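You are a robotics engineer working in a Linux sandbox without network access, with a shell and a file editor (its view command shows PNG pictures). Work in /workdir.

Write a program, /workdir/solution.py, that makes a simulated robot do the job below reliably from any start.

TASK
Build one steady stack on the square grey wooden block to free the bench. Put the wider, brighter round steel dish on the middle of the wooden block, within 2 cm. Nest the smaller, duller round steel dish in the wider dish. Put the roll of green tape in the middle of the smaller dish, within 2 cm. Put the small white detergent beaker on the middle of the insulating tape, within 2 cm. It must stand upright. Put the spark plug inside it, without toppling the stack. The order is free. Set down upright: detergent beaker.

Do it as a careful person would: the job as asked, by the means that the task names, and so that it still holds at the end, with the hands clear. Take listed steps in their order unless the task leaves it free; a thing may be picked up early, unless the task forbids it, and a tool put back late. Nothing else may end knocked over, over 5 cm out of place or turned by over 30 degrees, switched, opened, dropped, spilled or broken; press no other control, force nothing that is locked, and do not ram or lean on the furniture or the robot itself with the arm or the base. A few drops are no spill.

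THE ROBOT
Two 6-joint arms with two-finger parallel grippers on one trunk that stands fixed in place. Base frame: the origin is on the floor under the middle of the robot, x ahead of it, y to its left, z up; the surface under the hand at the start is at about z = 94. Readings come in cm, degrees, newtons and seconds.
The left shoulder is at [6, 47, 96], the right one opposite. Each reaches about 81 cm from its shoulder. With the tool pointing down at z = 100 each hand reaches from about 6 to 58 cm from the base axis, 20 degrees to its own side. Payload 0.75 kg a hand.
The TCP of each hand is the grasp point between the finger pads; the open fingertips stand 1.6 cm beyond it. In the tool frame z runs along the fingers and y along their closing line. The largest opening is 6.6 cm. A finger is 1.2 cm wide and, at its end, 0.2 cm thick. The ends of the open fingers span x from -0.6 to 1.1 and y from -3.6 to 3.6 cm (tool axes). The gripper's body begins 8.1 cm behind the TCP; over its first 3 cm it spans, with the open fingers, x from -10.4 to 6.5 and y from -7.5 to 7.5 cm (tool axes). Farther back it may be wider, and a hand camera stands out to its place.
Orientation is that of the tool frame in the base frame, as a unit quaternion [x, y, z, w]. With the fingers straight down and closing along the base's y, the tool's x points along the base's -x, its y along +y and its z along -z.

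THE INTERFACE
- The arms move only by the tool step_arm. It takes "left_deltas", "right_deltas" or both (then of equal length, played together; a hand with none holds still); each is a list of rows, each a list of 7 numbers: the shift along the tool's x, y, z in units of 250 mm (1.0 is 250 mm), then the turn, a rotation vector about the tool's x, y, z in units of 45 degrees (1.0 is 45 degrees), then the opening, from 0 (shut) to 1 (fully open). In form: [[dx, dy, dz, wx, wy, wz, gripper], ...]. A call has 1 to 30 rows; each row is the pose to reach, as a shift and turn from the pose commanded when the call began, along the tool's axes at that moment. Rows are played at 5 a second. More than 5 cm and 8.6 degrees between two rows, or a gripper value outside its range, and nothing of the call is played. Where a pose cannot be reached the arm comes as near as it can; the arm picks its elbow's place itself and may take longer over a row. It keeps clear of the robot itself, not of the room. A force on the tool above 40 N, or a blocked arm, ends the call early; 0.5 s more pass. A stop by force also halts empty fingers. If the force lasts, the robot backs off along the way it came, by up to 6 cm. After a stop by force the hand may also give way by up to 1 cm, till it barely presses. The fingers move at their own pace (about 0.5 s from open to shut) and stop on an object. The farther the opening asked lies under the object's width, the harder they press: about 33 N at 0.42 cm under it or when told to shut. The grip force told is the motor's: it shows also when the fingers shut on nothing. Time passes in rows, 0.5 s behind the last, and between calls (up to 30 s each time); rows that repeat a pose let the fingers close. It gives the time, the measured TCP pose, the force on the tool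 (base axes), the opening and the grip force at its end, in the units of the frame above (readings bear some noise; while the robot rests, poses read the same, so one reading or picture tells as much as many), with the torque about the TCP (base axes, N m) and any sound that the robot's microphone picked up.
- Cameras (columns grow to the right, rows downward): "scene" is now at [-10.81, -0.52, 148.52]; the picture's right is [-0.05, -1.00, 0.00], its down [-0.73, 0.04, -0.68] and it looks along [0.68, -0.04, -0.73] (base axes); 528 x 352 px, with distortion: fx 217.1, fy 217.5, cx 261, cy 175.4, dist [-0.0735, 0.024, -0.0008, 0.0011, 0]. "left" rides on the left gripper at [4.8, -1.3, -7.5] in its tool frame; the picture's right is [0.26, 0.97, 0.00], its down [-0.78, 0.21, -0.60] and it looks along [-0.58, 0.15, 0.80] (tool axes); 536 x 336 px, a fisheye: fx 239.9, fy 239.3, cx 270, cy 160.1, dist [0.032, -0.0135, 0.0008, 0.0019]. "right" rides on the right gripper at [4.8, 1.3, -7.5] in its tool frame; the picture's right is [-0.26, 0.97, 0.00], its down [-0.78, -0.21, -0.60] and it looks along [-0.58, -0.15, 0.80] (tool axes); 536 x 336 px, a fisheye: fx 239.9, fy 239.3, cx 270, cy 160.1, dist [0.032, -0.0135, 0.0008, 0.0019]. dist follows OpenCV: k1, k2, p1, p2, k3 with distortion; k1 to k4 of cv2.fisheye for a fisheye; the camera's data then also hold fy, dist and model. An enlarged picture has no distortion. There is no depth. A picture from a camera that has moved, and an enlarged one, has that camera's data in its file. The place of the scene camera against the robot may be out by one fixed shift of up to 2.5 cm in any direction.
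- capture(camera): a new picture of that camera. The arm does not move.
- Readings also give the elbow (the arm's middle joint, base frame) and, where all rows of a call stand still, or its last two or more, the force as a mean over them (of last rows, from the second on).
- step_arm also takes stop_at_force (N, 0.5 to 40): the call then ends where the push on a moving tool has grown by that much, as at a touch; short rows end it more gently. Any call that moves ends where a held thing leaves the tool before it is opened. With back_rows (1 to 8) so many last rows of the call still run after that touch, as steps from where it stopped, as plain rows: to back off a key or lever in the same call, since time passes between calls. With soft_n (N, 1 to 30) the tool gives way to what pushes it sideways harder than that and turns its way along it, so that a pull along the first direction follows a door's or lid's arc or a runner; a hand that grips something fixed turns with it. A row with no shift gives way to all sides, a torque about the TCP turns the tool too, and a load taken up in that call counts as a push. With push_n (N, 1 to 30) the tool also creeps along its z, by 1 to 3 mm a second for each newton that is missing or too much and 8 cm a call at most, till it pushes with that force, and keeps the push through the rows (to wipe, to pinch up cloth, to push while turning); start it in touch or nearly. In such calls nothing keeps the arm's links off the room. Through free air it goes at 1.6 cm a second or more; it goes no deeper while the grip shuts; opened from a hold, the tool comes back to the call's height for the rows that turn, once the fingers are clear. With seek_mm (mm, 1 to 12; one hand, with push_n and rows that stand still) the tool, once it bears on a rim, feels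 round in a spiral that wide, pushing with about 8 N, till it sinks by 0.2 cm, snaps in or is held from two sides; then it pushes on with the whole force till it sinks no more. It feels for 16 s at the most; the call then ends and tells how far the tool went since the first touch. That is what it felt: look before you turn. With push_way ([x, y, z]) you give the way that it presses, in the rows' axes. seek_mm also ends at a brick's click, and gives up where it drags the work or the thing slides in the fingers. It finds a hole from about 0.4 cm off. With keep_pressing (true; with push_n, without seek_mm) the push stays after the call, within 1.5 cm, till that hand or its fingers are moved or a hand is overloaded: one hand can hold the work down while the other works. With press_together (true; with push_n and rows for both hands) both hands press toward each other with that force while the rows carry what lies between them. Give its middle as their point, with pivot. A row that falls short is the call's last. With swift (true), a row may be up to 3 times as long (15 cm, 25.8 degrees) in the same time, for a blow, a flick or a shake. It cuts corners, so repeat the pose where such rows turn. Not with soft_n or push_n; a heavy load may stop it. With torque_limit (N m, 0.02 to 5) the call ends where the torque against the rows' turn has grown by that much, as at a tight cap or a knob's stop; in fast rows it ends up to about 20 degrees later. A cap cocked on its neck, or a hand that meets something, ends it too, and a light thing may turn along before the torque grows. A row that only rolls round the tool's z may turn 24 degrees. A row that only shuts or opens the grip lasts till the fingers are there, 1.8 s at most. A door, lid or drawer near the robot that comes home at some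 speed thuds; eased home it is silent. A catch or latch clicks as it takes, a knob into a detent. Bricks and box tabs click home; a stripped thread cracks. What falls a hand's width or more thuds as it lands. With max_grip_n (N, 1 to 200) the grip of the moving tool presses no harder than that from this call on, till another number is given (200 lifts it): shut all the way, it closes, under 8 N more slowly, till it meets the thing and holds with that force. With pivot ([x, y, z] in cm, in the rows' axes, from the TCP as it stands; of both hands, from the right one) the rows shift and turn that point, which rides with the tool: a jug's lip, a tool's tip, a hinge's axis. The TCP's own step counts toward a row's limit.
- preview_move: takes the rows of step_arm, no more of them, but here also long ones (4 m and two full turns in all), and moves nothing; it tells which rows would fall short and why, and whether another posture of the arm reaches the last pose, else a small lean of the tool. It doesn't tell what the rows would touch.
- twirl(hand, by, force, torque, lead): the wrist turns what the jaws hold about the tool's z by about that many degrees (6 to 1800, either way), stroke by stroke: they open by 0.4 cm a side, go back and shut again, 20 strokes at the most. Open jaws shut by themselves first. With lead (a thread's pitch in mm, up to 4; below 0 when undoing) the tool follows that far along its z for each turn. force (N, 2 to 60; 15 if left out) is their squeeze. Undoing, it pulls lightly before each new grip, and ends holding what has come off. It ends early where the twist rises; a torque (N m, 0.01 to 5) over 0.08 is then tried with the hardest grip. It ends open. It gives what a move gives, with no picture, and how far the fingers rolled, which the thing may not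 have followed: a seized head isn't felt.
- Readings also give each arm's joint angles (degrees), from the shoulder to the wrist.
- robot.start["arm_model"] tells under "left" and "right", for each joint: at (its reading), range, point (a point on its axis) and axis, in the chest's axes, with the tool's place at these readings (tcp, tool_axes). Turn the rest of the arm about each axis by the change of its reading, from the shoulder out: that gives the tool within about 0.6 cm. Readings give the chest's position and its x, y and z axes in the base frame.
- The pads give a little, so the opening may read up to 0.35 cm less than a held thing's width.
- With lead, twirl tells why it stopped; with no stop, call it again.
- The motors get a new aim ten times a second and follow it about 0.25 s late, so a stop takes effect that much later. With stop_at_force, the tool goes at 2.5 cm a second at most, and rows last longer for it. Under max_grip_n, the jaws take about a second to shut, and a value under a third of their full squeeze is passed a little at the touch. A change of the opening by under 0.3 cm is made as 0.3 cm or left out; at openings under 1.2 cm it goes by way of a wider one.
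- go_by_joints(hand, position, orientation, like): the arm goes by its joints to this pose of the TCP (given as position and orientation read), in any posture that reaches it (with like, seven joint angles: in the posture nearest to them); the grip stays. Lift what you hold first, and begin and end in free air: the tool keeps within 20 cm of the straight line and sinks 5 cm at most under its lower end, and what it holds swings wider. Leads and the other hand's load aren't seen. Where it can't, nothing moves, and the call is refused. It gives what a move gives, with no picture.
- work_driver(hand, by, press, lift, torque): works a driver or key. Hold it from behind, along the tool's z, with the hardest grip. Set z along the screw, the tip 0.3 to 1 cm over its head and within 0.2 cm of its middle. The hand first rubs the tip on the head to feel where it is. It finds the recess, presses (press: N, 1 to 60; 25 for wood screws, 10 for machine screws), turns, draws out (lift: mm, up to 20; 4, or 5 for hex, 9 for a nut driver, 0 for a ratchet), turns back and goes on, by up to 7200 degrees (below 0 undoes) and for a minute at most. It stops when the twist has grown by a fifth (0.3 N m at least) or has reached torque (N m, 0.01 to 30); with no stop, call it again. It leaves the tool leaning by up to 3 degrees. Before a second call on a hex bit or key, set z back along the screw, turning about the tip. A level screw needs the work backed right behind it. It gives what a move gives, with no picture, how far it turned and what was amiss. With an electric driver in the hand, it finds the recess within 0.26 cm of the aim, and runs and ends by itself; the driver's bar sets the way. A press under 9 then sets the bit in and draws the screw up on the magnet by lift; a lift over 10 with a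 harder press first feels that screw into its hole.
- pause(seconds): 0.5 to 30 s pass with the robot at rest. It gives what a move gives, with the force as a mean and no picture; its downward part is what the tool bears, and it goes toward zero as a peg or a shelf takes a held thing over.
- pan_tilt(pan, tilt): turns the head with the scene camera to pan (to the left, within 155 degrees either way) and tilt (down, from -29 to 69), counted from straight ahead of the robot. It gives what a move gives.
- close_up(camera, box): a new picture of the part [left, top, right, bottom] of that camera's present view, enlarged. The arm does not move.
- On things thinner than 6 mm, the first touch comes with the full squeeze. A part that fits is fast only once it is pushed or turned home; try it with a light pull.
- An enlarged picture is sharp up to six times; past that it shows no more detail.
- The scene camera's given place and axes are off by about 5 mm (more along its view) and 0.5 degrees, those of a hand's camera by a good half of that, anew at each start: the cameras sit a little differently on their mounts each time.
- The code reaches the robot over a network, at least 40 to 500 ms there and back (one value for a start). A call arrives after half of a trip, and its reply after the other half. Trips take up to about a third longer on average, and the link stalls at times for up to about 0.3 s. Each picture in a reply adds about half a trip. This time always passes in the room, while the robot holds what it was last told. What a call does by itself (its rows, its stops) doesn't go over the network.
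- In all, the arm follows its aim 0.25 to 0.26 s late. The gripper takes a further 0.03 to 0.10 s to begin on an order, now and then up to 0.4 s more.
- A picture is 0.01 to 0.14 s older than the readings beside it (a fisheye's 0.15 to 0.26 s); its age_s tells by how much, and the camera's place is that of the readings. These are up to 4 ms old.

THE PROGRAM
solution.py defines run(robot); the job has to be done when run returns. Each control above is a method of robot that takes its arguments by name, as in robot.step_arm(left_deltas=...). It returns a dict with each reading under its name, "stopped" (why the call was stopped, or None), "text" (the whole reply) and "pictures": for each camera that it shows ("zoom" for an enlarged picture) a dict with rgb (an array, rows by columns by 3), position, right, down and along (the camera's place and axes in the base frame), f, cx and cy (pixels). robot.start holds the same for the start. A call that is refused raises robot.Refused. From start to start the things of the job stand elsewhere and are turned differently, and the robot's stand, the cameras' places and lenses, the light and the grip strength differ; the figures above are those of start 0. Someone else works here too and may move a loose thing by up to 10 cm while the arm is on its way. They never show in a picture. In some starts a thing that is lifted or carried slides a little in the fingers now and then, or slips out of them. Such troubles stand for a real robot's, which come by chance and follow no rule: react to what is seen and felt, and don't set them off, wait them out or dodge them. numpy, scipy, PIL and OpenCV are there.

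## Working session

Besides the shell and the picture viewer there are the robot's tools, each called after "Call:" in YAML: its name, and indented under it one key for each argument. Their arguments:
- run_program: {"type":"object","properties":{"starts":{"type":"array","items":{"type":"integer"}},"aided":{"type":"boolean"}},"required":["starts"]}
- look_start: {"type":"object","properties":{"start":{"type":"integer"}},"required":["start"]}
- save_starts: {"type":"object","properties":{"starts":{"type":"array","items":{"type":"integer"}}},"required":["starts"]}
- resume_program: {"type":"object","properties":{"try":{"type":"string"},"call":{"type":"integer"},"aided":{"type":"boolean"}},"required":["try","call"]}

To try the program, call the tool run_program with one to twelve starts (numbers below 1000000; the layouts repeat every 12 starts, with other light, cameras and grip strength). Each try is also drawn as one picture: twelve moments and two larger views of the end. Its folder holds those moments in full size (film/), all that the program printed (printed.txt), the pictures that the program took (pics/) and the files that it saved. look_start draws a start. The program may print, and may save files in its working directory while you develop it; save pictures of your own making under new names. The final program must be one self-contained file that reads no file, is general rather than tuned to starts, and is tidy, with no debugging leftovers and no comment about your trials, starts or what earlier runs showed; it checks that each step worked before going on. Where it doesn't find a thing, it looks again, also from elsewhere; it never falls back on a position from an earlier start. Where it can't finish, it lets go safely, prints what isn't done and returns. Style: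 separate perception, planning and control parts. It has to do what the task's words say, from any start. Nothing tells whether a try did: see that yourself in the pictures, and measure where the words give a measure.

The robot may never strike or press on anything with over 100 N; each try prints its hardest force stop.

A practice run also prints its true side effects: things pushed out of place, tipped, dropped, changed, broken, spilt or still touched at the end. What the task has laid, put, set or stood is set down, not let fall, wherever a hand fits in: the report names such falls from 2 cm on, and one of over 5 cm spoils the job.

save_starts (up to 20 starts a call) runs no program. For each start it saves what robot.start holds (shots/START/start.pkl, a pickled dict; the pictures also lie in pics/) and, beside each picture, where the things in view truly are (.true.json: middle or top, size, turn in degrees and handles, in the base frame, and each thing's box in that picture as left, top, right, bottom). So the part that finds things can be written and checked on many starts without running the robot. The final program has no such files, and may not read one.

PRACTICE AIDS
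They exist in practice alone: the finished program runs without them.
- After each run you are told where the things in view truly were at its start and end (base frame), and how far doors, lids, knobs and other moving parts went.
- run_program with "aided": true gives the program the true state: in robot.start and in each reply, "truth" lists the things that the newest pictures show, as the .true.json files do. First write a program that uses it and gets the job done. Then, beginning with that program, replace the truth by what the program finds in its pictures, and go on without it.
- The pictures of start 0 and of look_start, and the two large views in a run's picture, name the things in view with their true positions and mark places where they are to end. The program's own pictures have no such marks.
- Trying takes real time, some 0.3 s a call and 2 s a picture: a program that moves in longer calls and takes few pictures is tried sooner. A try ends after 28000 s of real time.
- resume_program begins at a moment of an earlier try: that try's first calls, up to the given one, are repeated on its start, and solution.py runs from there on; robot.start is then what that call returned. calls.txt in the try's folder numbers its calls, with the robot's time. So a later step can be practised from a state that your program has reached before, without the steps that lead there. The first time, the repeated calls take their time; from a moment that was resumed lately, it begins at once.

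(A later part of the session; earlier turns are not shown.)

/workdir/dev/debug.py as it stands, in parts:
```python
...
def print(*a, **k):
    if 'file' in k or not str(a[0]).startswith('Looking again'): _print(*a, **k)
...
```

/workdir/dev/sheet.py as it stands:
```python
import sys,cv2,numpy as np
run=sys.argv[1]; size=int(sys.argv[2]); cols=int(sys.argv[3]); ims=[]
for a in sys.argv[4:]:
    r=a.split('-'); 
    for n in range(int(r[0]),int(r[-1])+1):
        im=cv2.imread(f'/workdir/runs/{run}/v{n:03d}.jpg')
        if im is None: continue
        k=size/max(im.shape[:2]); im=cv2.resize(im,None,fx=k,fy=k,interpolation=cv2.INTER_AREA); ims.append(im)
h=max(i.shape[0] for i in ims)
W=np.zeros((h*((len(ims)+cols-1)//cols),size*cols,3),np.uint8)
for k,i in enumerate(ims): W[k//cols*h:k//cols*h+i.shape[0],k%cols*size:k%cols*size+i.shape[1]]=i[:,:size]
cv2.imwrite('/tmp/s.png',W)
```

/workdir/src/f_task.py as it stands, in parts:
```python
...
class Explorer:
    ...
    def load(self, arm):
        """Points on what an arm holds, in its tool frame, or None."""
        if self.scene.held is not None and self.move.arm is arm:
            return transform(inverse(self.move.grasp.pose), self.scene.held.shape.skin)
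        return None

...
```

View /tmp/s4.png

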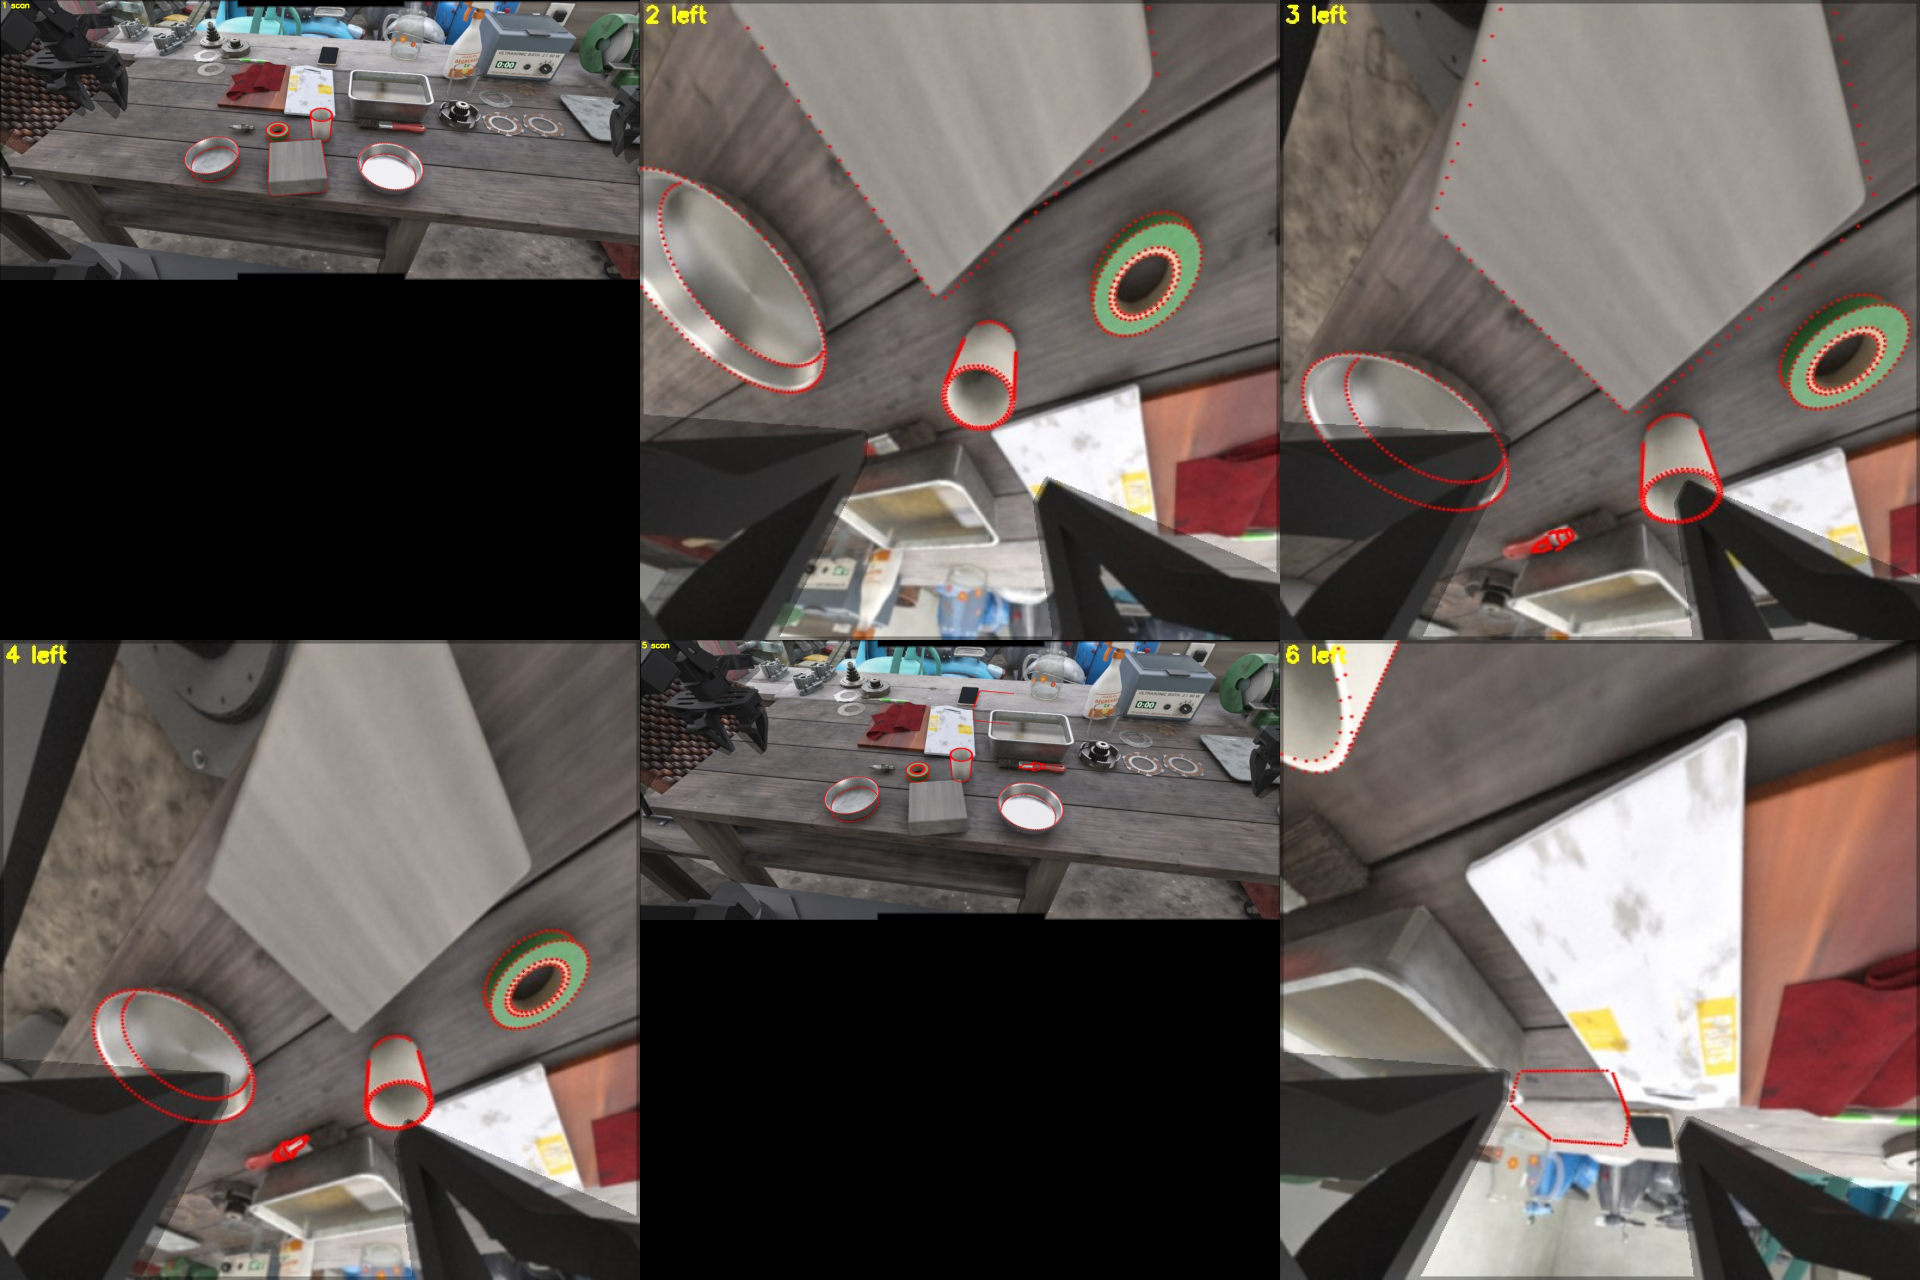

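View /tmp/s.png

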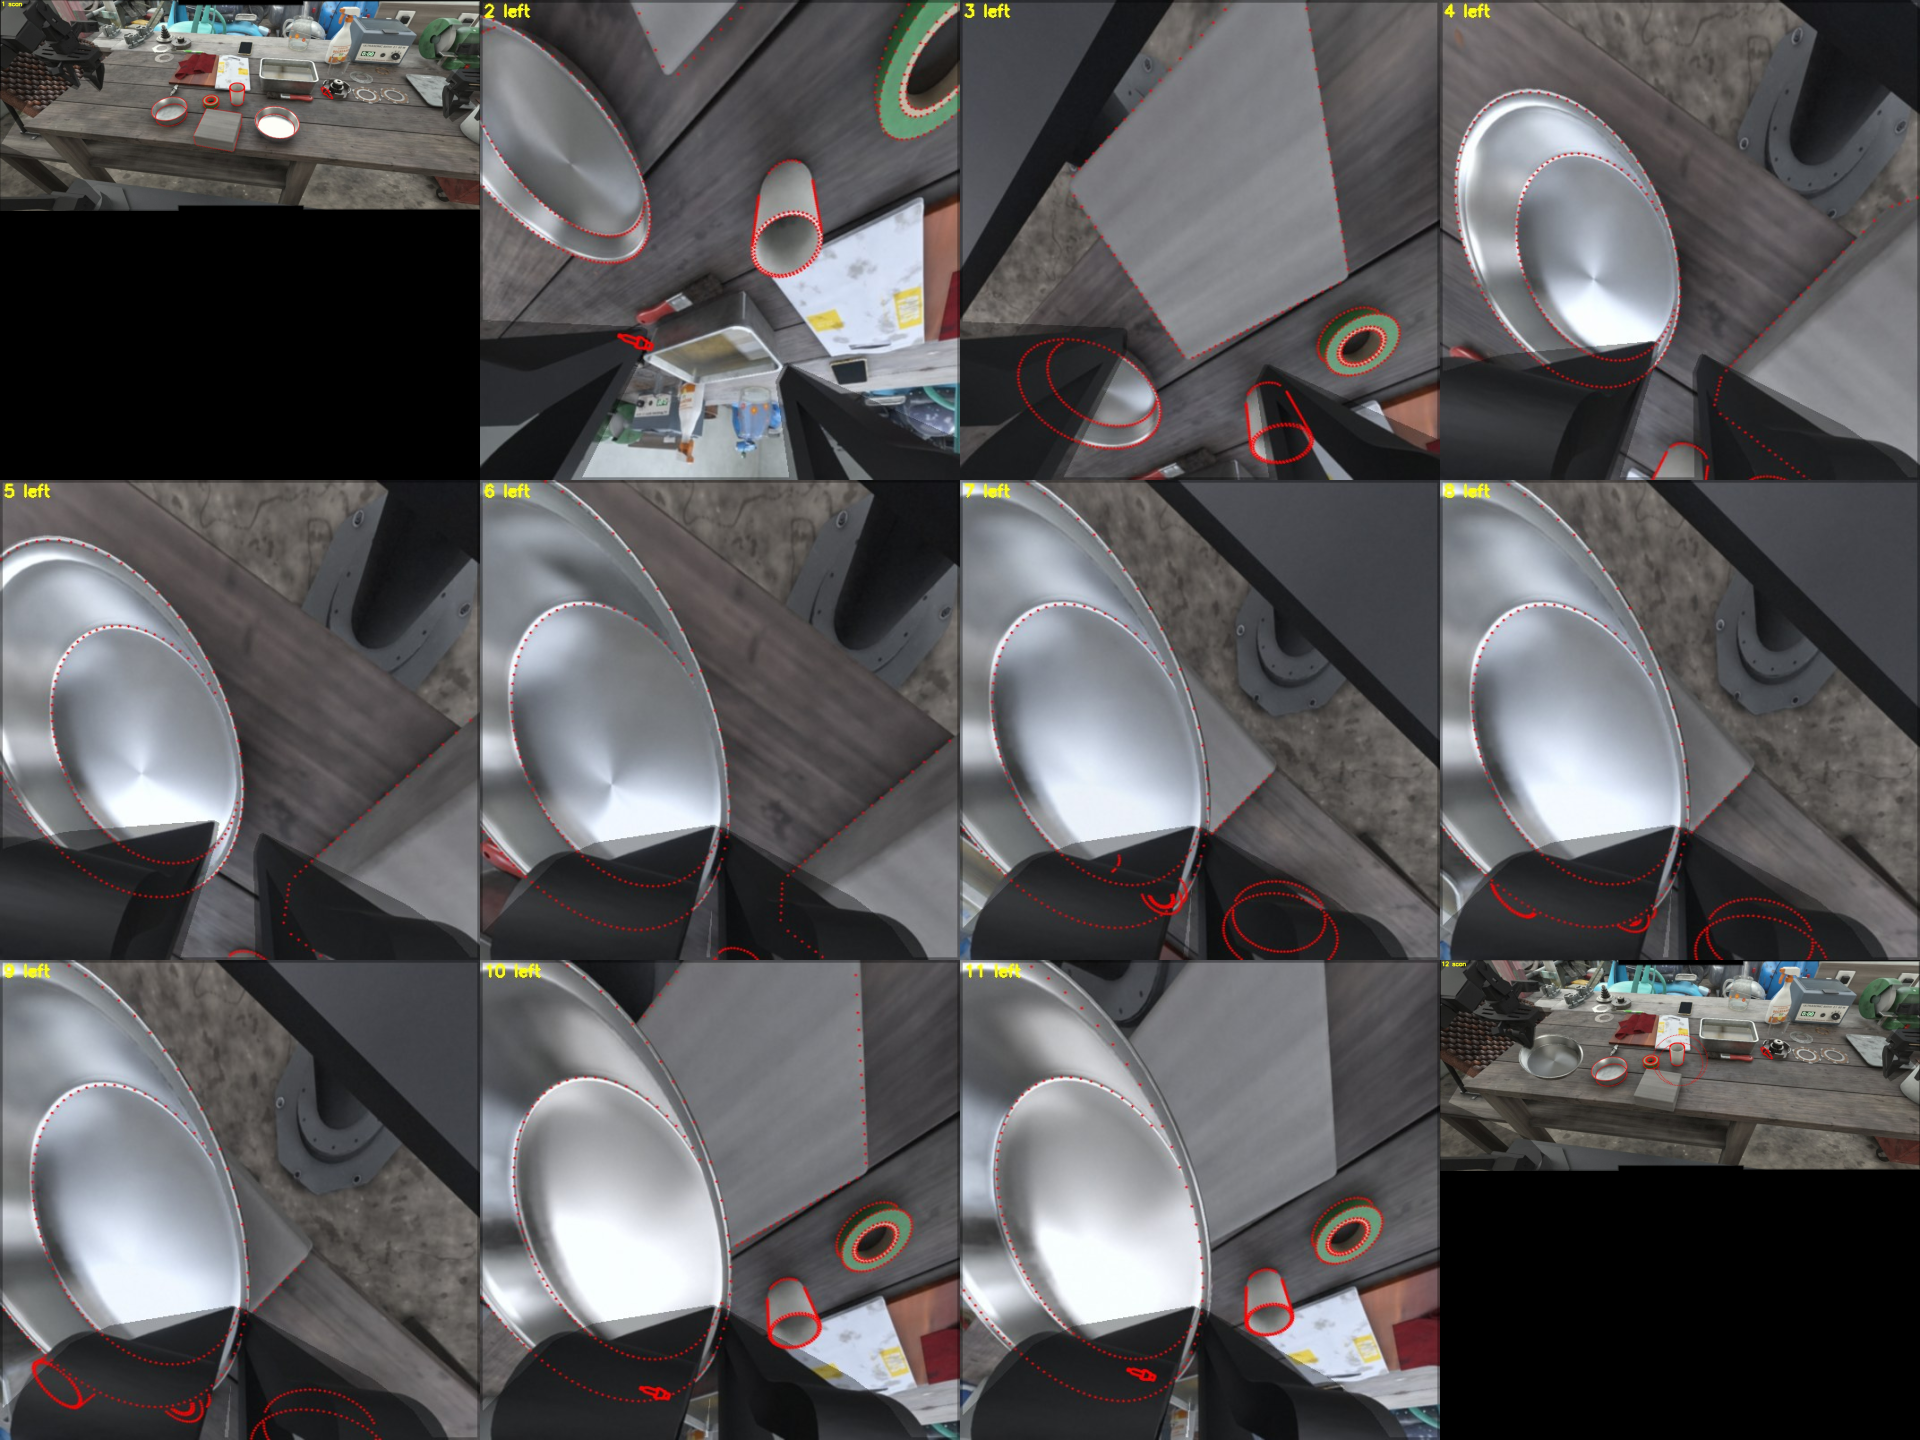

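```bash
cd /workdir && grep -v '^  c' runs/010_start7/log.txt | awk '/^#1 /,/^#5 /' | cut -c1-150; echo ...; grep -v '^  c' runs/010_start7/log.txt | awk '/^#3[4-9] /,0' | cut -c1-140 | head -150
```

```text
#1 scan 
     wooden block [28.77 55.31 94.  ] 0.91 err[ 0.47 -1.09 -0.  ] tilt0/0 
     wide dish [61.62 37.56 94.  ] 0.68 err[ 0.82 -1.64  0.  ] tilt0/0 
     small dish None 0.00 
     tape [42.42 64.47 94.  ] 0.00 err[ 0.72 -1.33  0.05] tilt0/0 
     beaker [36.49 58.59 94.  ] 0.86 err[-13.01  -2.21  -0.05] tilt0/0 
     spark plug [36.68 73.96 95.16] 0.46 err[ 1.68 -0.44 -0.04] tilt90/0
  mount left [-0.42  0.25 -0.05]
#2 look c10 2.2s bias [ 0.    0.    0.56  5.64  1.07 -2.87]
     - wooden 0.03@0.24 err[ 0.41  0.41 -0.  ] tilt0/0
     + tape 0.93@1.00 err[0.69 0.28 0.05] tilt0/0
     - beaker 0.03@0.90 err[-13.07  -0.72  -0.05] tilt0/0
     + spark  0.64@1.00 err[ 1.37  0.58 -0.04] tilt90/0
!! lost beaker
   ? small dish rests1 z94 score 0.34 at [45.49 81.5  94.  ] err[29.39  1.1   0.05] tilt0/0 1.1s
   ? beaker rests1 z94 score 0.91 at [49.83 60.76 94.  ] err[ 0.33 -0.04 -0.05] tilt0/0 0.5s
#3 look c12 1.1s bias [ 0.31 -0.55  0.31  6.47 -0.01 -1.31]
     - wooden 0.29@0.23 err[ 0.41  0.41 -0.  ] tilt0/0
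     + tape 0.96@1.00 err[0.53 0.33 0.05] tilt0/0
     + beaker 0.90@0.52 err[ 0.28 -0.03 -0.05] tilt0/0
     + spark  0.67@1.00 err[ 0.97  0.71 -0.04] tilt90/0
   ? small dish rests1 z94 score 0.74 at [17.29 81.98 94.  ] err[1.19 1.58 0.05] tilt0/0 0.7s
#4 look c14 1.4s bias [ 0.57  0.23  0.28  8.3   1.64 -1.99]
     + wooden 0.90@0.98 err[ 0.43  0.36 -0.  ] tilt0/0
     + small  0.64@0.32 err[0.94 1.36 0.05] tilt0/0
     + tape 0.93@1.00 err[ 0.67 -0.01  0.05] tilt0/0
     + beaker 0.77@0.57 err[ 0.47 -0.23 -0.05] tilt0/0
     - spark  0.46@0.22 err[ 0.97  0.71 -0.04] tilt90/0
#5 look c16 1.3s bias [ 0.56 -0.18 -0.3   6.86  1.28 -1.71]
...
#34 look c105 1.3s bias [ 0.01 -0.3  -0.83  5.73  4.36 -1.51]
     + wooden 0.79@0.43 err[ 0.88  0.31 -0.  ] tilt0/0
     + wide d 0.91@0.54 err[0.78 0.31 0.26] tilt1/0
     + small  0.65@0.76 err[0.84 0.45 0.06] tilt0/0
     + tape 0.90@0.39 err[0.8  0.29 0.16] tilt2/0
     + beaker 0.88@1.00 err[0.86 0.32 0.09] tilt1/0
== pick spark plug left Inside cost 4.0 q [29. 26. 80. 22. 82. 81.] grasp [-0.73  0.13  2.86] [ 0.87 -0.15 -0.47]
#35 look c107 1.5s bias [ 0.2  -0.3  -0.94  5.81  3.11 -1.47]
     + wooden 0.95@0.14 err[ 0.73  0.2  -0.  ] tilt0/0
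     - spark  0.14@1.00 err[ 0.93  0.35 -0.04] tilt90/0
   ? spark plug rests1 z94 score 0.32 at [35.43 74.37 95.16] err[ 0.43 -0.03 -0.04] tilt90/0 2.6s
!! setback the spark plug is not seen in its place
#36 look c109 1.0s bias [ 0.43 -0.29 -0.76  5.73  2.1  -1.56]
     + spark  0.55@1.00 err[ 0.76  0.19 -0.04] tilt90/0
== pick spark plug left Inside cost 4.1 q [29. 27. 80. 22. 84. 81.] grasp [-0.73  0.13  2.86] [ 0.87 -0.15 -0.47]
#37 look c111 1.3s bias [ 0.35 -0.32 -0.7   5.77  2.56 -1.42]
     + wooden 0.94@0.15 err[ 0.77  0.27 -0.  ] tilt0/0
     - spark  0.18@1.00 err[ 0.76  0.19 -0.04] tilt90/0
   ? spark plug rests1 z94 score 0.32 at [39.95 75.07 95.16] err[ 4.95  0.67 -0.04] tilt90/0 2.6s
!! setback the spark plug is not seen in its place
#38 look c113 1.1s bias [ 0.45 -0.29 -0.53  5.83  2.35 -1.6 ]
     + spark  0.59@1.00 err[ 0.72  0.1  -0.04] tilt90/0
== pick spark plug left Inside cost 4.1 q [32. 26. 79. 14. 83. 85.] grasp [-0.85  0.15  2.75] [ 0.93 -0.16 -0.34]
#39 look c115 1.3s bias [ 0.57 -0.2  -0.29  6.88  2.1  -2.08]
     + spark  0.42@1.00 err[ 0.68 -0.04 -0.04] tilt90/0
#40 look c118 1.2s bias [ 0.57 -0.31 -0.08  7.38  2.14 -2.22]
     + spark  0.49@1.00 err[ 0.6   0.05 -0.04] tilt90/0
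!! setback the fingers did not close on the spark plug
!! MOVED spark plug [35.0, 74.4, 95.2]->[34.3, 74.0, 95.0] tilt 30
#41 look c125 1.4s bias [ 0.67 -0.45 -0.1   6.29  1.59 -1.4 ]
     + spark  0.59@1.00 err[1.14 0.48 0.16] tilt90/30
== pick spark plug left Inside cost 4.2 q [33. 25. 81. 14. 82. 87.] grasp [-0.85  0.15  2.75] [ 0.93 -0.16 -0.34]
#42 look c127 1.1s bias [ 0.89 -0.3   0.13  7.41  1.04 -2.03]
     + spark  0.49@1.00 err[1.05 0.23 0.16] tilt90/30
#43 look c129 1.2s bias [ 0.9  -0.39  0.34  7.86  1.05 -2.2 ]
     + spark  0.55@1.00 err[0.99 0.29 0.16] tilt90/30
#44 look c133 1.0s bias [ 0.82 -0.44  0.41  7.65  1.55 -2.  ]
     + wooden 0.91@0.23 err[ 0.8   0.37 -0.  ] tilt0/0
     H spark  0.71@0.77 err[ 0.92  0.28 -0.02] tilt90/20 grasp [-0.88  0.25  2.91] [ 0.93 -0.17 -0.33]
== place spark plug Inside
#45 look c135 1.6s bias [ 0.43 -0.62 -0.51  5.92  6.66 -2.37]
     + wide d 0.85@0.19 err[0.64 0.71 0.26] tilt1/0
     + small  0.57@0.43 err[1.18 0.34 0.06] tilt0/0
     - tape 0.31@0.54 err[0.8  0.29 0.16] tilt2/0
     + beaker 0.64@0.85 err[1.65 0.46 0.09] tilt1/0
     H spark  0.75@0.77 err[0.83 0.7  1.14] tilt29/62 grasp [-1.05  0.32  2.94] [ 0.93 -0.17 -0.31]
#46 look c139 1.6s bias [ 0.45 -0.8  -1.25  5.19  6.68 -2.35]
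     + wide d 0.74@0.19 err[0.58 0.83 0.26] tilt1/0
     + small  0.81@0.44 err[1.19 0.4  0.06] tilt0/0
     - tape 0.28@0.45 err[0.8  0.29 0.16] tilt2/0
     + beaker 0.62@0.86 err[1.64 0.44 0.1 ] tilt1/0
     H spark  0.65@0.61 err[1.13 0.62 0.51] tilt27/67 grasp [-1.23  0.29  2.89] [ 0.94 -0.17 -0.3 ]
#47 look c142 1.6s bias [ 0.38 -0.84 -1.33  4.29  5.67 -2.27]
     + wide d 0.85@0.20 err[0.68 0.81 0.26] tilt1/0
     + small  0.81@0.47 err[1.33 0.34 0.06] tilt0/0
     + tape 0.91@0.37 err[1.3  0.46 0.16] tilt2/0
     + beaker 0.88@0.87 err[1.38 0.57 0.1 ] tilt1/0
     H spark  0.71@0.37 err[1.26 0.67 0.29] tilt26/67 grasp [-1.33  0.29  2.95] [ 0.94 -0.17 -0.28]
#48 look c146 1.8s bias [ 0.37 -0.83 -1.39  4.26  5.77 -2.24]
     + wide d 0.80@0.22 err[0.75 0.79 0.26] tilt1/0
     + small  0.73@0.54 err[1.3  0.38 0.06] tilt0/0
     + tape 0.91@0.37 err[1.29 0.45 0.16] tilt2/0
     + beaker 0.88@0.87 err[1.36 0.54 0.1 ] tilt1/0
     H spark  0.76@0.35 err[1.25 0.68 0.27] tilt27/67 grasp [-1.42  0.3   2.89] [ 0.95 -0.17 -0.28]
#49 look c150 1.9s bias [ 0.35 -0.91 -1.41  4.46  6.2  -2.33]
     - wooden 0.27@0.21 err[ 0.8   0.37 -0.  ] tilt0/0
     + wide d 0.87@0.57 err[1.12 0.62 0.26] tilt1/0
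     + small  0.69@0.69 err[1.23 0.5  0.06] tilt0/0
     + tape 0.92@0.47 err[1.18 0.58 0.16] tilt2/0
     + beaker 0.89@0.98 err[1.28 0.69 0.1 ] tilt1/0
     - spark  0.14@0.30 err[0.94 0.92 1.68] tilt26/64
!! lost spark plug
#50 look c152 2.0s bias [ 0.47 -0.78 -1.58  5.51  4.96 -2.52]
     - wide d 0.28@0.75 err[1.12 0.62 0.26] tilt1/0
     + small  0.63@0.57 err[ 0.73 -0.99  0.06] tilt0/0
     - beaker 0.38@1.00 err[1.28 0.69 0.1 ] tilt1/0
#51 look c154 1.5s bias [ 0.64 -0.83 -1.77  5.85  3.91 -2.27]
     - wide d 0.37@0.78 err[1.12 0.62 0.26] tilt1/0
     + small  0.76@0.68 err[ 0.55 -1.01  0.06] tilt0/0
     - beaker 0.32@1.00 err[1.28 0.69 0.1 ] tilt1/0
#52 look c156 1.6s bias [ 0.62 -0.73 -1.61  6.47  4.75 -2.57]
     - wide d 0.38@0.77 err[1.12 0.62 0.26] tilt1/0
     + small  0.69@0.52 err[ 0.61 -1.09  0.06] tilt0/0
     - beaker 0.42@1.00 err[1.28 0.69 0.1 ] tilt1/0
!! lost wide dish
   ? wide dish rests1 z94 score 0.30 at [24.4  80.76 94.  ] err[-3.7  24.66 -5.  ] tilt0/0 0.6s
   ? wide dish rests1 z99 score 0.14 at [20.85 61.23 99.  ] err[-7.25  5.13 -0.  ] tilt0/0 0.6s
   ? wide dish rests3 z94 score 0.30 at [40.39 60.9  97.73] err[13.56  5.93 -2.14] tilt54/0 6.0s
   ? wide dish rests3 z99 score 0.40 at [ 34.56  61.57 103.16] err[7.73 6.59 3.29] tilt54/0 1.1s
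   ? spark plug rests1 z94 score 0.46 at [53.67 37.65 95.16] err[ 25.57 -17.65 -11.44] tilt90/64 3.5s
   ? spark plug rests1 z99 score 0.16 at [ 22.26  58.04 100.16] err[-5.84  2.74 -6.44] tilt90/64 1.7s
   ? spark plug rests1 z101 score 0.31 at [ 30.71  51.81 101.97] err[ 2.61 -3.49 -4.63] tilt90/64 1.7s
   ? spark plug rests1 z103 score 0.16 at [ 28.68  59.33 103.97] err[ 0.58  4.03 -2.63] tilt90/64 1.2s
   ? spark plug rests1 z103 score 0.24 at [ 30.93  56.87 104.41] err[ 2.83  1.57 -2.19] tilt90/64 1.6s
#53 look c158 1.5s bias [ 0.59 -0.71 -1.76  6.23  5.54 -2.21]
     - wooden 0.18@0.24 err[ 0.8   0.37 -0.  ] tilt0/0
     + small  0.62@0.80 err[ 0.79 -0.65  0.06] tilt0/0
     - beaker 0.40@1.00 err[1.28 0.69 0.1 ] tilt1/0
     + spark  0.52@0.74 err[ 25.59 -17.7  -11.44] tilt90/64
   ? wide dish rests1 z94 score 0.30 at [24.32 80.61 94.  ] err[-3.78 24.51 -5.  ] tilt0/0 0.7s
   ? wide dish rests1 z99 score 0.17 at [21.6 62.8 99. ] err[-6.5  6.7 -0. ] tilt0/0 0.6s
   ? wide dish rests3 z94 score 0.33 at [51.52 68.97 95.26] err[23.26 12.48 -3.78] tilt12/0 5.4s
   ? wide dish rests3 z99 score 0.39 at [ 35.86  60.49 102.95] err[9.04 5.53 3.06] tilt55/0 1.1s
   ? wide dish rests1 z94 score 0.35 at [69.91 51.   94.  ] err[41.81 -5.1  -5.  ] tilt0/0 0.6s
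   ? wide dish rests1 z99 score 0.30 at [37.91 52.8  99.  ] err[ 9.81 -3.3  -0.  ] tilt0/0 0.6s
   ? wide dish rests3 z94 score 0.10 at [38.83 42.87 97.11] err[ 11.65 -12.32  -2.33] tilt38/0 7.9s
   ? wide dish rests3 z99 score 0.09 at [ 36.42  52.16 102.33] err[ 9.13 -3.13  2.98] tilt33/0 1.1s
   ? wide dish rests1 z94 score 0.34 at [71.16 51.32 94.  ] err[43.06 -4.78 -5.  ] tilt0/0 0.5s
   ? wide dish rests1 z99 score 0.28 at [37.04 53.52 99.  ] err[ 8.94 -2.58 -0.  ] tilt0/0 0.6s
   ? wide dish rests3 z94 score 0.10 at [39.45 43.18 97.09] err[ 12.25 -12.01  -2.35] tilt38/0 7.1s
   ? wide dish rests3 z99 score 0.09 at [ 34.41  60.3  101.03] err[7.13 4.95 1.71] tilt32/0 1.0s
#54 scan 
     wooden block [29.34 56.9  94.  ] 0.76 err[ 1.04  0.5  -0.  ] tilt0/0 
     wide dish None 0.00 
     small dish [ 28.7   55.44 100.41] 0.38 err[ 0.79 -0.65  0.06] tilt0/0 
     tape [ 28.79  56.58 100.91] 0.74 err[0.88 0.5  0.16] tilt2/0 
     beaker [ 28.89  56.05 102.85] 0.78 err[0.96 0.53 0.1 ] tilt1/0 
     spark plug [53.69 37.6  95.16] 0.21 err[ 25.59 -17.7  -11.44] tilt90/64
#55 look c168 1.6s bias [ 0.69 -0.54 -1.93  7.24  3.65 -2.83]
     + wooden 0.53@0.26 err[ 0.91  0.38 -0.  ] tilt0/0
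     + small  0.59@0.60 err[ 0.86 -0.72  0.06] tilt0/0
     - tape 0.29@0.29 err[0.88 0.5  0.16] tilt2/0
     - beaker 0.30@0.76 err[0.96 0.53 0.1 ] tilt1/0
     - spark  0.19@0.40 err[ 25.59 -17.7  -11.44] tilt90/64
!! lost beaker
   ? wide dish rests1 z94 score 0.36 at [69.55 58.13 94.  ] err[41.45  2.03 -5.  ] tilt0/0 0.5s
   ? wide dish rests1 z99 score 0.25 at [29.76 66.31 99.  ] err[ 1.66 10.21 -0.  ] tilt0/0 0.5s
   ? wide dish rests3 z94 score 0.15 at [61.32 67.97 97.55] err[34.16 12.4  -1.75] tilt31/0 5.1s
   ? wide dish rests3 z99 score 0.37 at [ 32.59  63.48 102.32] err[5.56 7.85 2.96] tilt34/0 1.1s
   ? beaker rests1 z94 score 0.36 at [59.73 57.52 94.  ] err[31.83  1.92 -8.75] tilt0/0 0.5s
   ? beaker rests1 z99 score 0.26 at [32.92 48.29 99.  ] err[ 5.02 -7.31 -3.75] tilt0/0 0.5s
   ? beaker rests1 z101 score 0.37 at [ 31.82  54.3  100.81] err[ 3.92 -1.3  -1.94] tilt0/0 0.5s
   ? beaker rests1 z103 score 0.54 at [ 29.45  55.53 102.81] err[ 1.55 -0.07  0.06] tilt0/0 0.5s
   ? beaker rests2 z94 score 0.55 at [64.   63.31 97.09] err[38.31  4.68 -9.53] tilt92/0 3.5s
   ? beaker rests2 z99 score 0.49 at [ 33.69  63.81 101.51] err[ 3.43 11.11 -4.67] tilt85/0 0.9s
   ? beaker rests2 z101 score 0.59 at [ 30.07  51.45 103.43] err[ 4.91 -1.82 -2.02] tilt74/0 0.7s
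   ? beaker rests2 z103 score 0.68 at [ 26.66  54.75 104.98] err[ 1.25  1.68 -0.32] tilt71/0 0.7s
#56 look c170 1.2s bias [ 0.66 -0.81 -1.79  6.03  4.6  -2.35]
     + wooden 0.54@0.28 err[ 0.85  0.39 -0.  ] tilt0/0
     + small  0.67@0.56 err[ 0.68 -0.52  0.06] tilt0/0
     - tape 0.20@0.22 err[0.88 0.5  0.16] tilt2/0
     + beaker 0.65@1.00 err[ 2.96  2.04 -1.19] tilt84/0
   ? wide dish rests1 z94 score 0.31 at [57.53 76.45 94.  ] err[29.43 20.35 -5.  ] tilt0/0 0.6s
   ? wide dish rests1 z99 score 0.18 at [23.47 62.77 99.  ] err[-4.63  6.67 -0.  ] tilt0/0 0.6s
   ? wide dish rests3 z94 score 0.31 at [39.43 78.03 95.36] err[12.31 22.   -3.88] tilt28/0 5.4s
   ? wide dish rests3 z99 score 0.31 at [ 31.82  65.68 102.42] err[ 4.68 10.52  2.93] tilt40/0 1.5s
#57 look c172 1.6s bias [ 0.79 -0.74 -1.58  7.11  4.4  -3.59]
     + wooden 0.63@0.44 err[-0.46  0.97 -0.  ] tilt0/0
     + small  0.69@0.48 err[ 0.68 -1.51  0.06] tilt0/0
     - tape 0.42@0.25 err[0.88 0.5  0.16] tilt2/0
```

```bash
cd /workdir && python3 dev/sheet.py 010_start7 480 4 1 35 37 39 40 41 44 45 47 49 50 51
```

```text
(no output)
```

View /tmp/s.png

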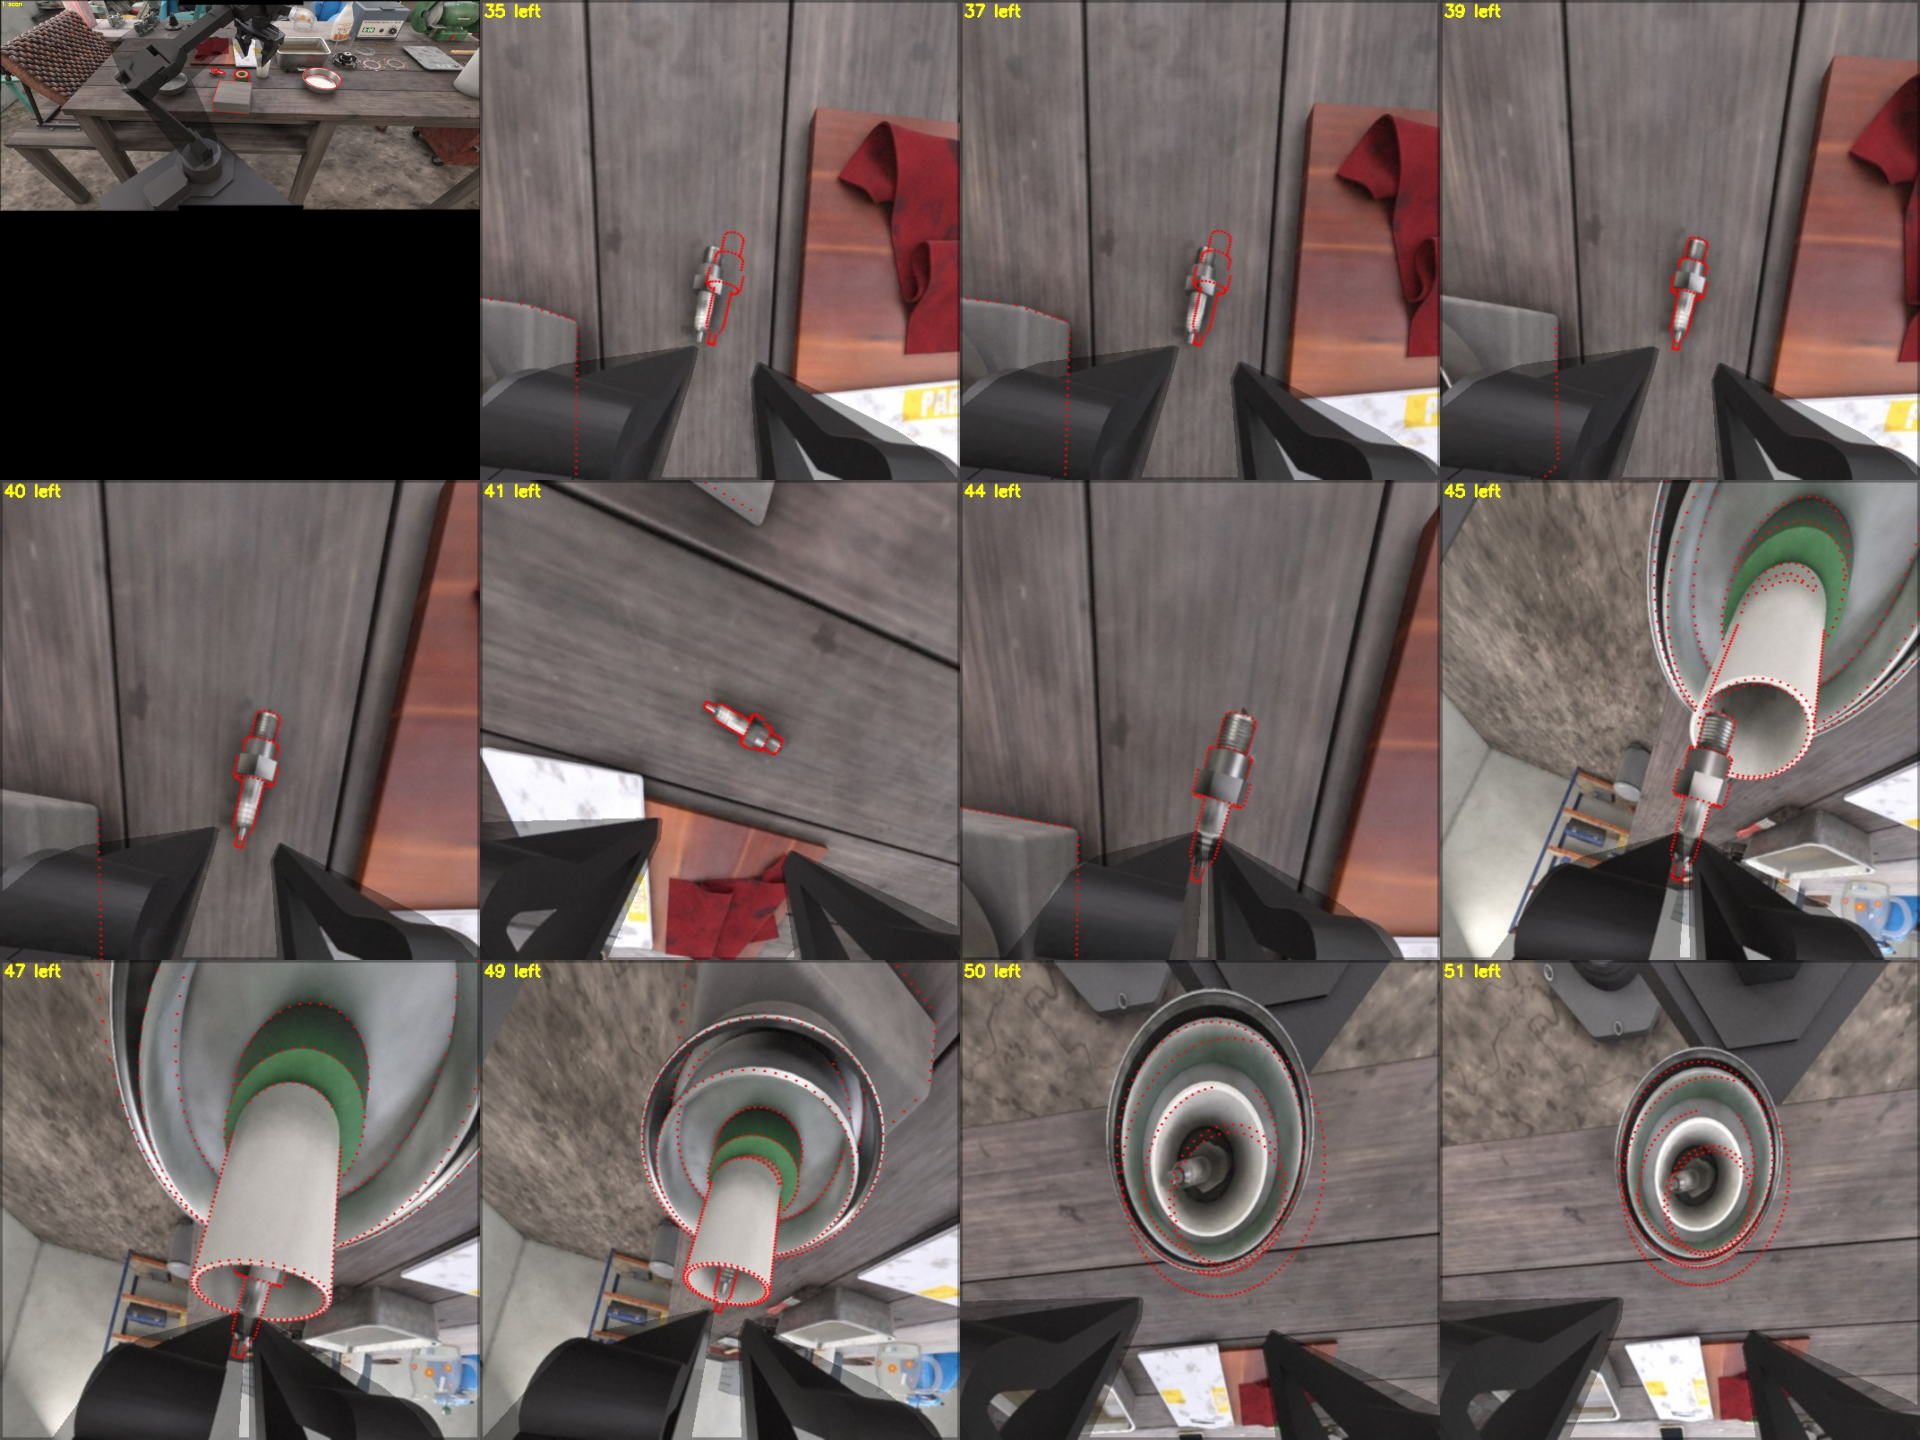

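```bash
cd /workdir && ls runs/010_start7 | head -20 | tr '\n' ' '; ls runs/010_start7/pics | head -5; head -c 1200 runs/010_start7/calls.txt; cat runs/010_start7/pics/$(ls runs/010_start7/pics | grep json | sed -n 20p) | head -c 1200; cat dev/e2.py
```

```text
calls.txt film film.png log.txt pics printed.txt solution.py v001.jpg v002.jpg v002.pkl v003.jpg v003.pkl v004.jpg v004.pkl v005.jpg v005.pkl v006.jpg v006.pkl v007.jpg v007.pkl 000_left.json
000_left.png
000_right.json
000_right.png
000_scene.json
1 1.8 s step_arm
2 3.0 s pan_tilt
3 3.0 s close_up
4 3.1 s close_up
5 3.3 s close_up
6 3.4 s close_up
7 3.5 s close_up
8 3.6 s close_up
9 15.0 s step_arm
10 15.1 s close_up
11 19.5 s step_arm
12 19.6 s close_up
13 22.9 s step_arm
14 23.0 s close_up
15 27.0 s step_arm
16 27.1 s close_up
17 30.2 s step_arm
18 30.4 s close_up
19 32.3 s step_arm
20 33.5 s step_arm
21 34.6 s step_arm
22 34.7 s close_up
23 36.3 s step_arm
24 38.3 s step_arm
25 39.9 s step_arm
26 41.6 s step_arm
27 41.7 s close_up
28 46.6 s step_arm
29 46.7 s close_up
30 49.3 s step_arm
31 50.5 s step_arm
32 51.7 s step_arm
33 51.7 s close_up
34 53.8 s step_arm
35 55.0 s step_arm
36 55.1 s close_up
37 57.4 s step_arm
38 59.0 s step_arm
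39 61.0 s step_arm
40 61.0 s close_up
41 66.5 s step_arm
42 68.9 s step_arm
43 69.0 s close_up
44 71.3 s step_arm
45 71.4 s close_up
46 73.8 s step_arm
47 75.5 s step_arm
48 77.3 s step_arm
49 77.4 s close_up
50 82.8 s step_arm
51 85.4 s step_arm
52 85.4 s close_up
53 88.0 s step_arm
54 89.2 s step_arm
55 89.2 s close_up
56 91.4 s step_arm
57 91.4 s close_up
58 94.0 s step_arm
59 95.6 s step_arm
60 97.6 s step_arm
61 97.7 s close_up
62 102.0 s step_arm
63 102.0 s close_up
64 104.6 s step_ar{"position": [23.56, 67.18, 115.54], "right": [-0.2417, 0.8717, -0.4263], "down": [0.6909, 0.4631, 0.5552], "along": [0.6813, -0.1604, -0.7142], "f": 238.3, "cx": 267.8, "cy": 440.0, "age_s": 0.217}from common import *
data=[]
for n in (2,13,14,16,20,21,22,23,31,32,33,35):
    v,d=loadv('007_start9',n)
    if d['held']!=5: v.pose=d['after']
    data.append([v,d['after_poses'][5]])
for s in (0,1,2,3,4,5,6,7,8,10,11,19):
    log,T=load(f'006_start{s}')
    z=[e[2]['pictures']['zoom'] for e in log if e[0]=='close_up']
    v=View(stitch(z[:6])); things=make_things(); off=[]
    for i in (1,3,4):
        t=things[i]; t.pose=true_pose(T[NAMES[i]],i); p=t.pose; settle(v,t,[1.5,1.5,.3,.1,.1,.1]); off.append(origin(t.pose)-origin(p))
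    t=things[5]; t.pose=shift(np.median(off,0))@true_pose(T[NAMES[5]],5); v=View(z[11]); settle(v,t,[.3,.3,.1,.1,.1,1]); data.append([v,t.pose])
m=dict(z0=-3.4,z1=-2.1,z2=-1.1,z3=0.0,z4=2.45,z5=2.8,z6=3.6,rt=.64,rb=.92,rh=1.1,ri=.59,rs=.36,rk=.26,rh2=1.05)
def shape(m):
    g=type('o',(),m); S=Lathe.__new__(Lathe)
    return Lathe(section=[(0,g.z0),(g.rt,g.z0),(g.rt,g.z1),(g.rb,g.z1),(g.rb,g.z2),(g.rh,g.z2),(g.rh,g.z3),(g.ri,g.z3),(g.ri,g.z4),(g.rs,g.z5),(g.rk,g.z5),(g.rk,g.z6),(0,g.z6)],
      rings=[(g.rt,g.z0),(g.rb,g.z1),(g.rh2,g.z3),(g.rk,g.z6)],
      flanks=[((g.rt,g.z0+.1),(g.rt,g.z1-.05)),((g.rb,g.z1+.05),(g.rb,g.z2-.05)),((g.rh,g.z2+.05),(g.rh,g.z3-.05)),((g.ri,g.z3+.1),(g.ri,g.z4)),((g.ri,g.z4),(g.rs,g.z5)),((g.rk,g.z5+.05),(g.rk,g.z6-.05))],spacing=.25)
def score(S): return np.array([support(v,Thing('p',S,pose=p))[0] for v,p in data])
for it in range(4):
    S=shape(m)
    for d in data:
        t=Thing('p',S,pose=d[1]); settle(d[0],t,[.1,.1,.05,.5,.5,1]); d[1]=t.pose
    print(score(S).mean(),score(S),{k:round(x,2) for k,x in m.items()},flush=True)
    if it==3: break
    for k in m:
        st=.06 if k[0]=='z' else .03
        c=[m[k]+j*st for j in (-2,-1,0,1,2)]; sc=[score(shape({**m,k:x})).mean() for x in c]; m[k]=c[int(np.argmax(sc))]
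```

```bash
cd /workdir && python3 -c "
import pickle
d=pickle.load(open('runs/010_start7/v044.pkl','rb'))
for k,v in d['truth'].items(): print(k, v)
" | head -12 | cut -c1-420; grep -n 'grip' runs/010_start7/log.txt | tail -8 | cut -c1-200
```

```text
steel parts dish {'name': 'steel parts dish', 'centre': [28.1, 56.1, 101.1], 'size': [15.0, 14.6, 4.2], 'yaw': 102.0, 'tilt': 0, 'foot_top_z': [99.0, 103.2]}
wood offcut {'name': 'wood offcut', 'centre': [28.3, 56.4, 96.5], 'size': [13.0, 13.0, 5.0], 'yaw': -50.0, 'tilt': 0, 'foot_top_z': [94.0, 99.0]}
oil dish {'name': 'oil dish', 'centre': [27.9, 56.1, 102.1], 'size': [12.8, 12.5, 3.5], 'yaw': 61.0, 'tilt': 0, 'foot_top_z': [100.4, 103.9]}
insulating tape {'name': 'insulating tape', 'centre': [27.9, 56.1, 101.7], 'size': [6.2, 6.2, 1.9], 'yaw': 81.0, 'tilt': 0, 'foot_top_z': [100.8, 102.7]}
beaker of detergent {'name': 'beaker of detergent', 'centre': [27.9, 56.0, 106.5], 'size': [5.8, 5.7, 7.5], 'yaw': -6.0, 'tilt': 0, 'foot_top_z': [102.7, 110.2]}
spark plug {'name': 'spark plug', 'centre': [34.4, 74.0, 98.7], 'size': [7.3, 2.1, 2.4], 'yaw': -56.0, 'tilt': 20, 'foot_top_z': [96.9, 100.4]}
oiling brush {'name': 'oiling brush', 'centre': [66.0, 49.8, 94.7], 'size': [18.5, 3.1, 1.5], 'yaw': 135.0, 'tilt': 0, 'foot_top_z': [94.0, 95.5], 'handles': [[69.9, 45.9, 94.7]]}
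white carrier bag {'name': 'white carrier bag', 'centre': [58.7, 78.2, 95.2], 'corners': [[73.0, 84.5, 94.4], [61.3, 93.7, 95.8], [44.7, 72.5, 95.3], [56.5, 63.3, 94.8]], 'top_z': 96.7}
steel wash tray {'name': 'steel wash tray', 'centre': [72.8, 58.0, 97.7], 'size': [23.0, 16.0, 7.5], 'yaw': -45.0, 'tilt': 0, 'foot_top_z': [94.0, 101.5]}
hardwood board {'name': 'hardwood board', 'centre': [48.3, 91.0, 94.6], 'size': [22.7, 26.6, 1.2], 'yaw': -45.0, 'tilt': 0, 'foot_top_z': [94.0, 95.2]}
red rag {'name': 'red rag', 'centre': [47.8, 94.7, 95.7], 'corners': [[61.6, 97.4, 95.3], [50.7, 103.8, 95.8], [34.9, 91.2, 95.6], [50.0, 83.7, 95.3]], 'top_z': 96.8, 'own_corners': [[35.6, 87.7, 95.3], [50.0, 83.7, 95.3], [61.6, 97.4, 95.3], [41.9, 102.7, 95.3]], 'lies_open': 0.54}
toothed clutch plate {'name': 'toothed clutch plate', 'centre': [38.9, 113.3, 94.1], 'size': [10.0, 10.0, 0.2], 'yaw': -35.0, 'tilt': 0, 'foot_top_z': [94.0, 94.2]}
141:  c70 grip (0.0, 40.0) w1.38 f20.3 moved [ 0.02 -0.01 -0.04] F[6. 5. 9.] 
169:  c82 grip (2.4,) w2.38 f0.1 moved [ 0.03 -0.08 -0.21] F[5. 3. 7.] 
186:  c90 grip (0.0, 12.0) w5.32 f12.4 moved [ 0.   -0.09 -0.02] F[19. 12.  3.] 
221:  c103 grip (6.6,) w6.59 f0.0 moved [ 0.02 -0.02 -0.15] F[0. 3. 6.] 
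259:  c121 grip (0.0, 40.0) w0.0 f13.6 moved [ 0.02  0.04 -0.01] F[8. 5. 4.] 
261:  c122 grip (1.8,) w1.81 f0.1 moved [-0.04 -0.04 -0.09] F[8. 4. 4.] 
275:  c131 grip (0.0, 40.0) w0.95 f20.6 moved [ 0.03  0.   -0.11] F[16.  9.  3.] 
315:  c148 grip (1.8,) w1.84 f0.0 moved [ 0.01  0.   -0.01] F[-1.  2.  6.] 
```

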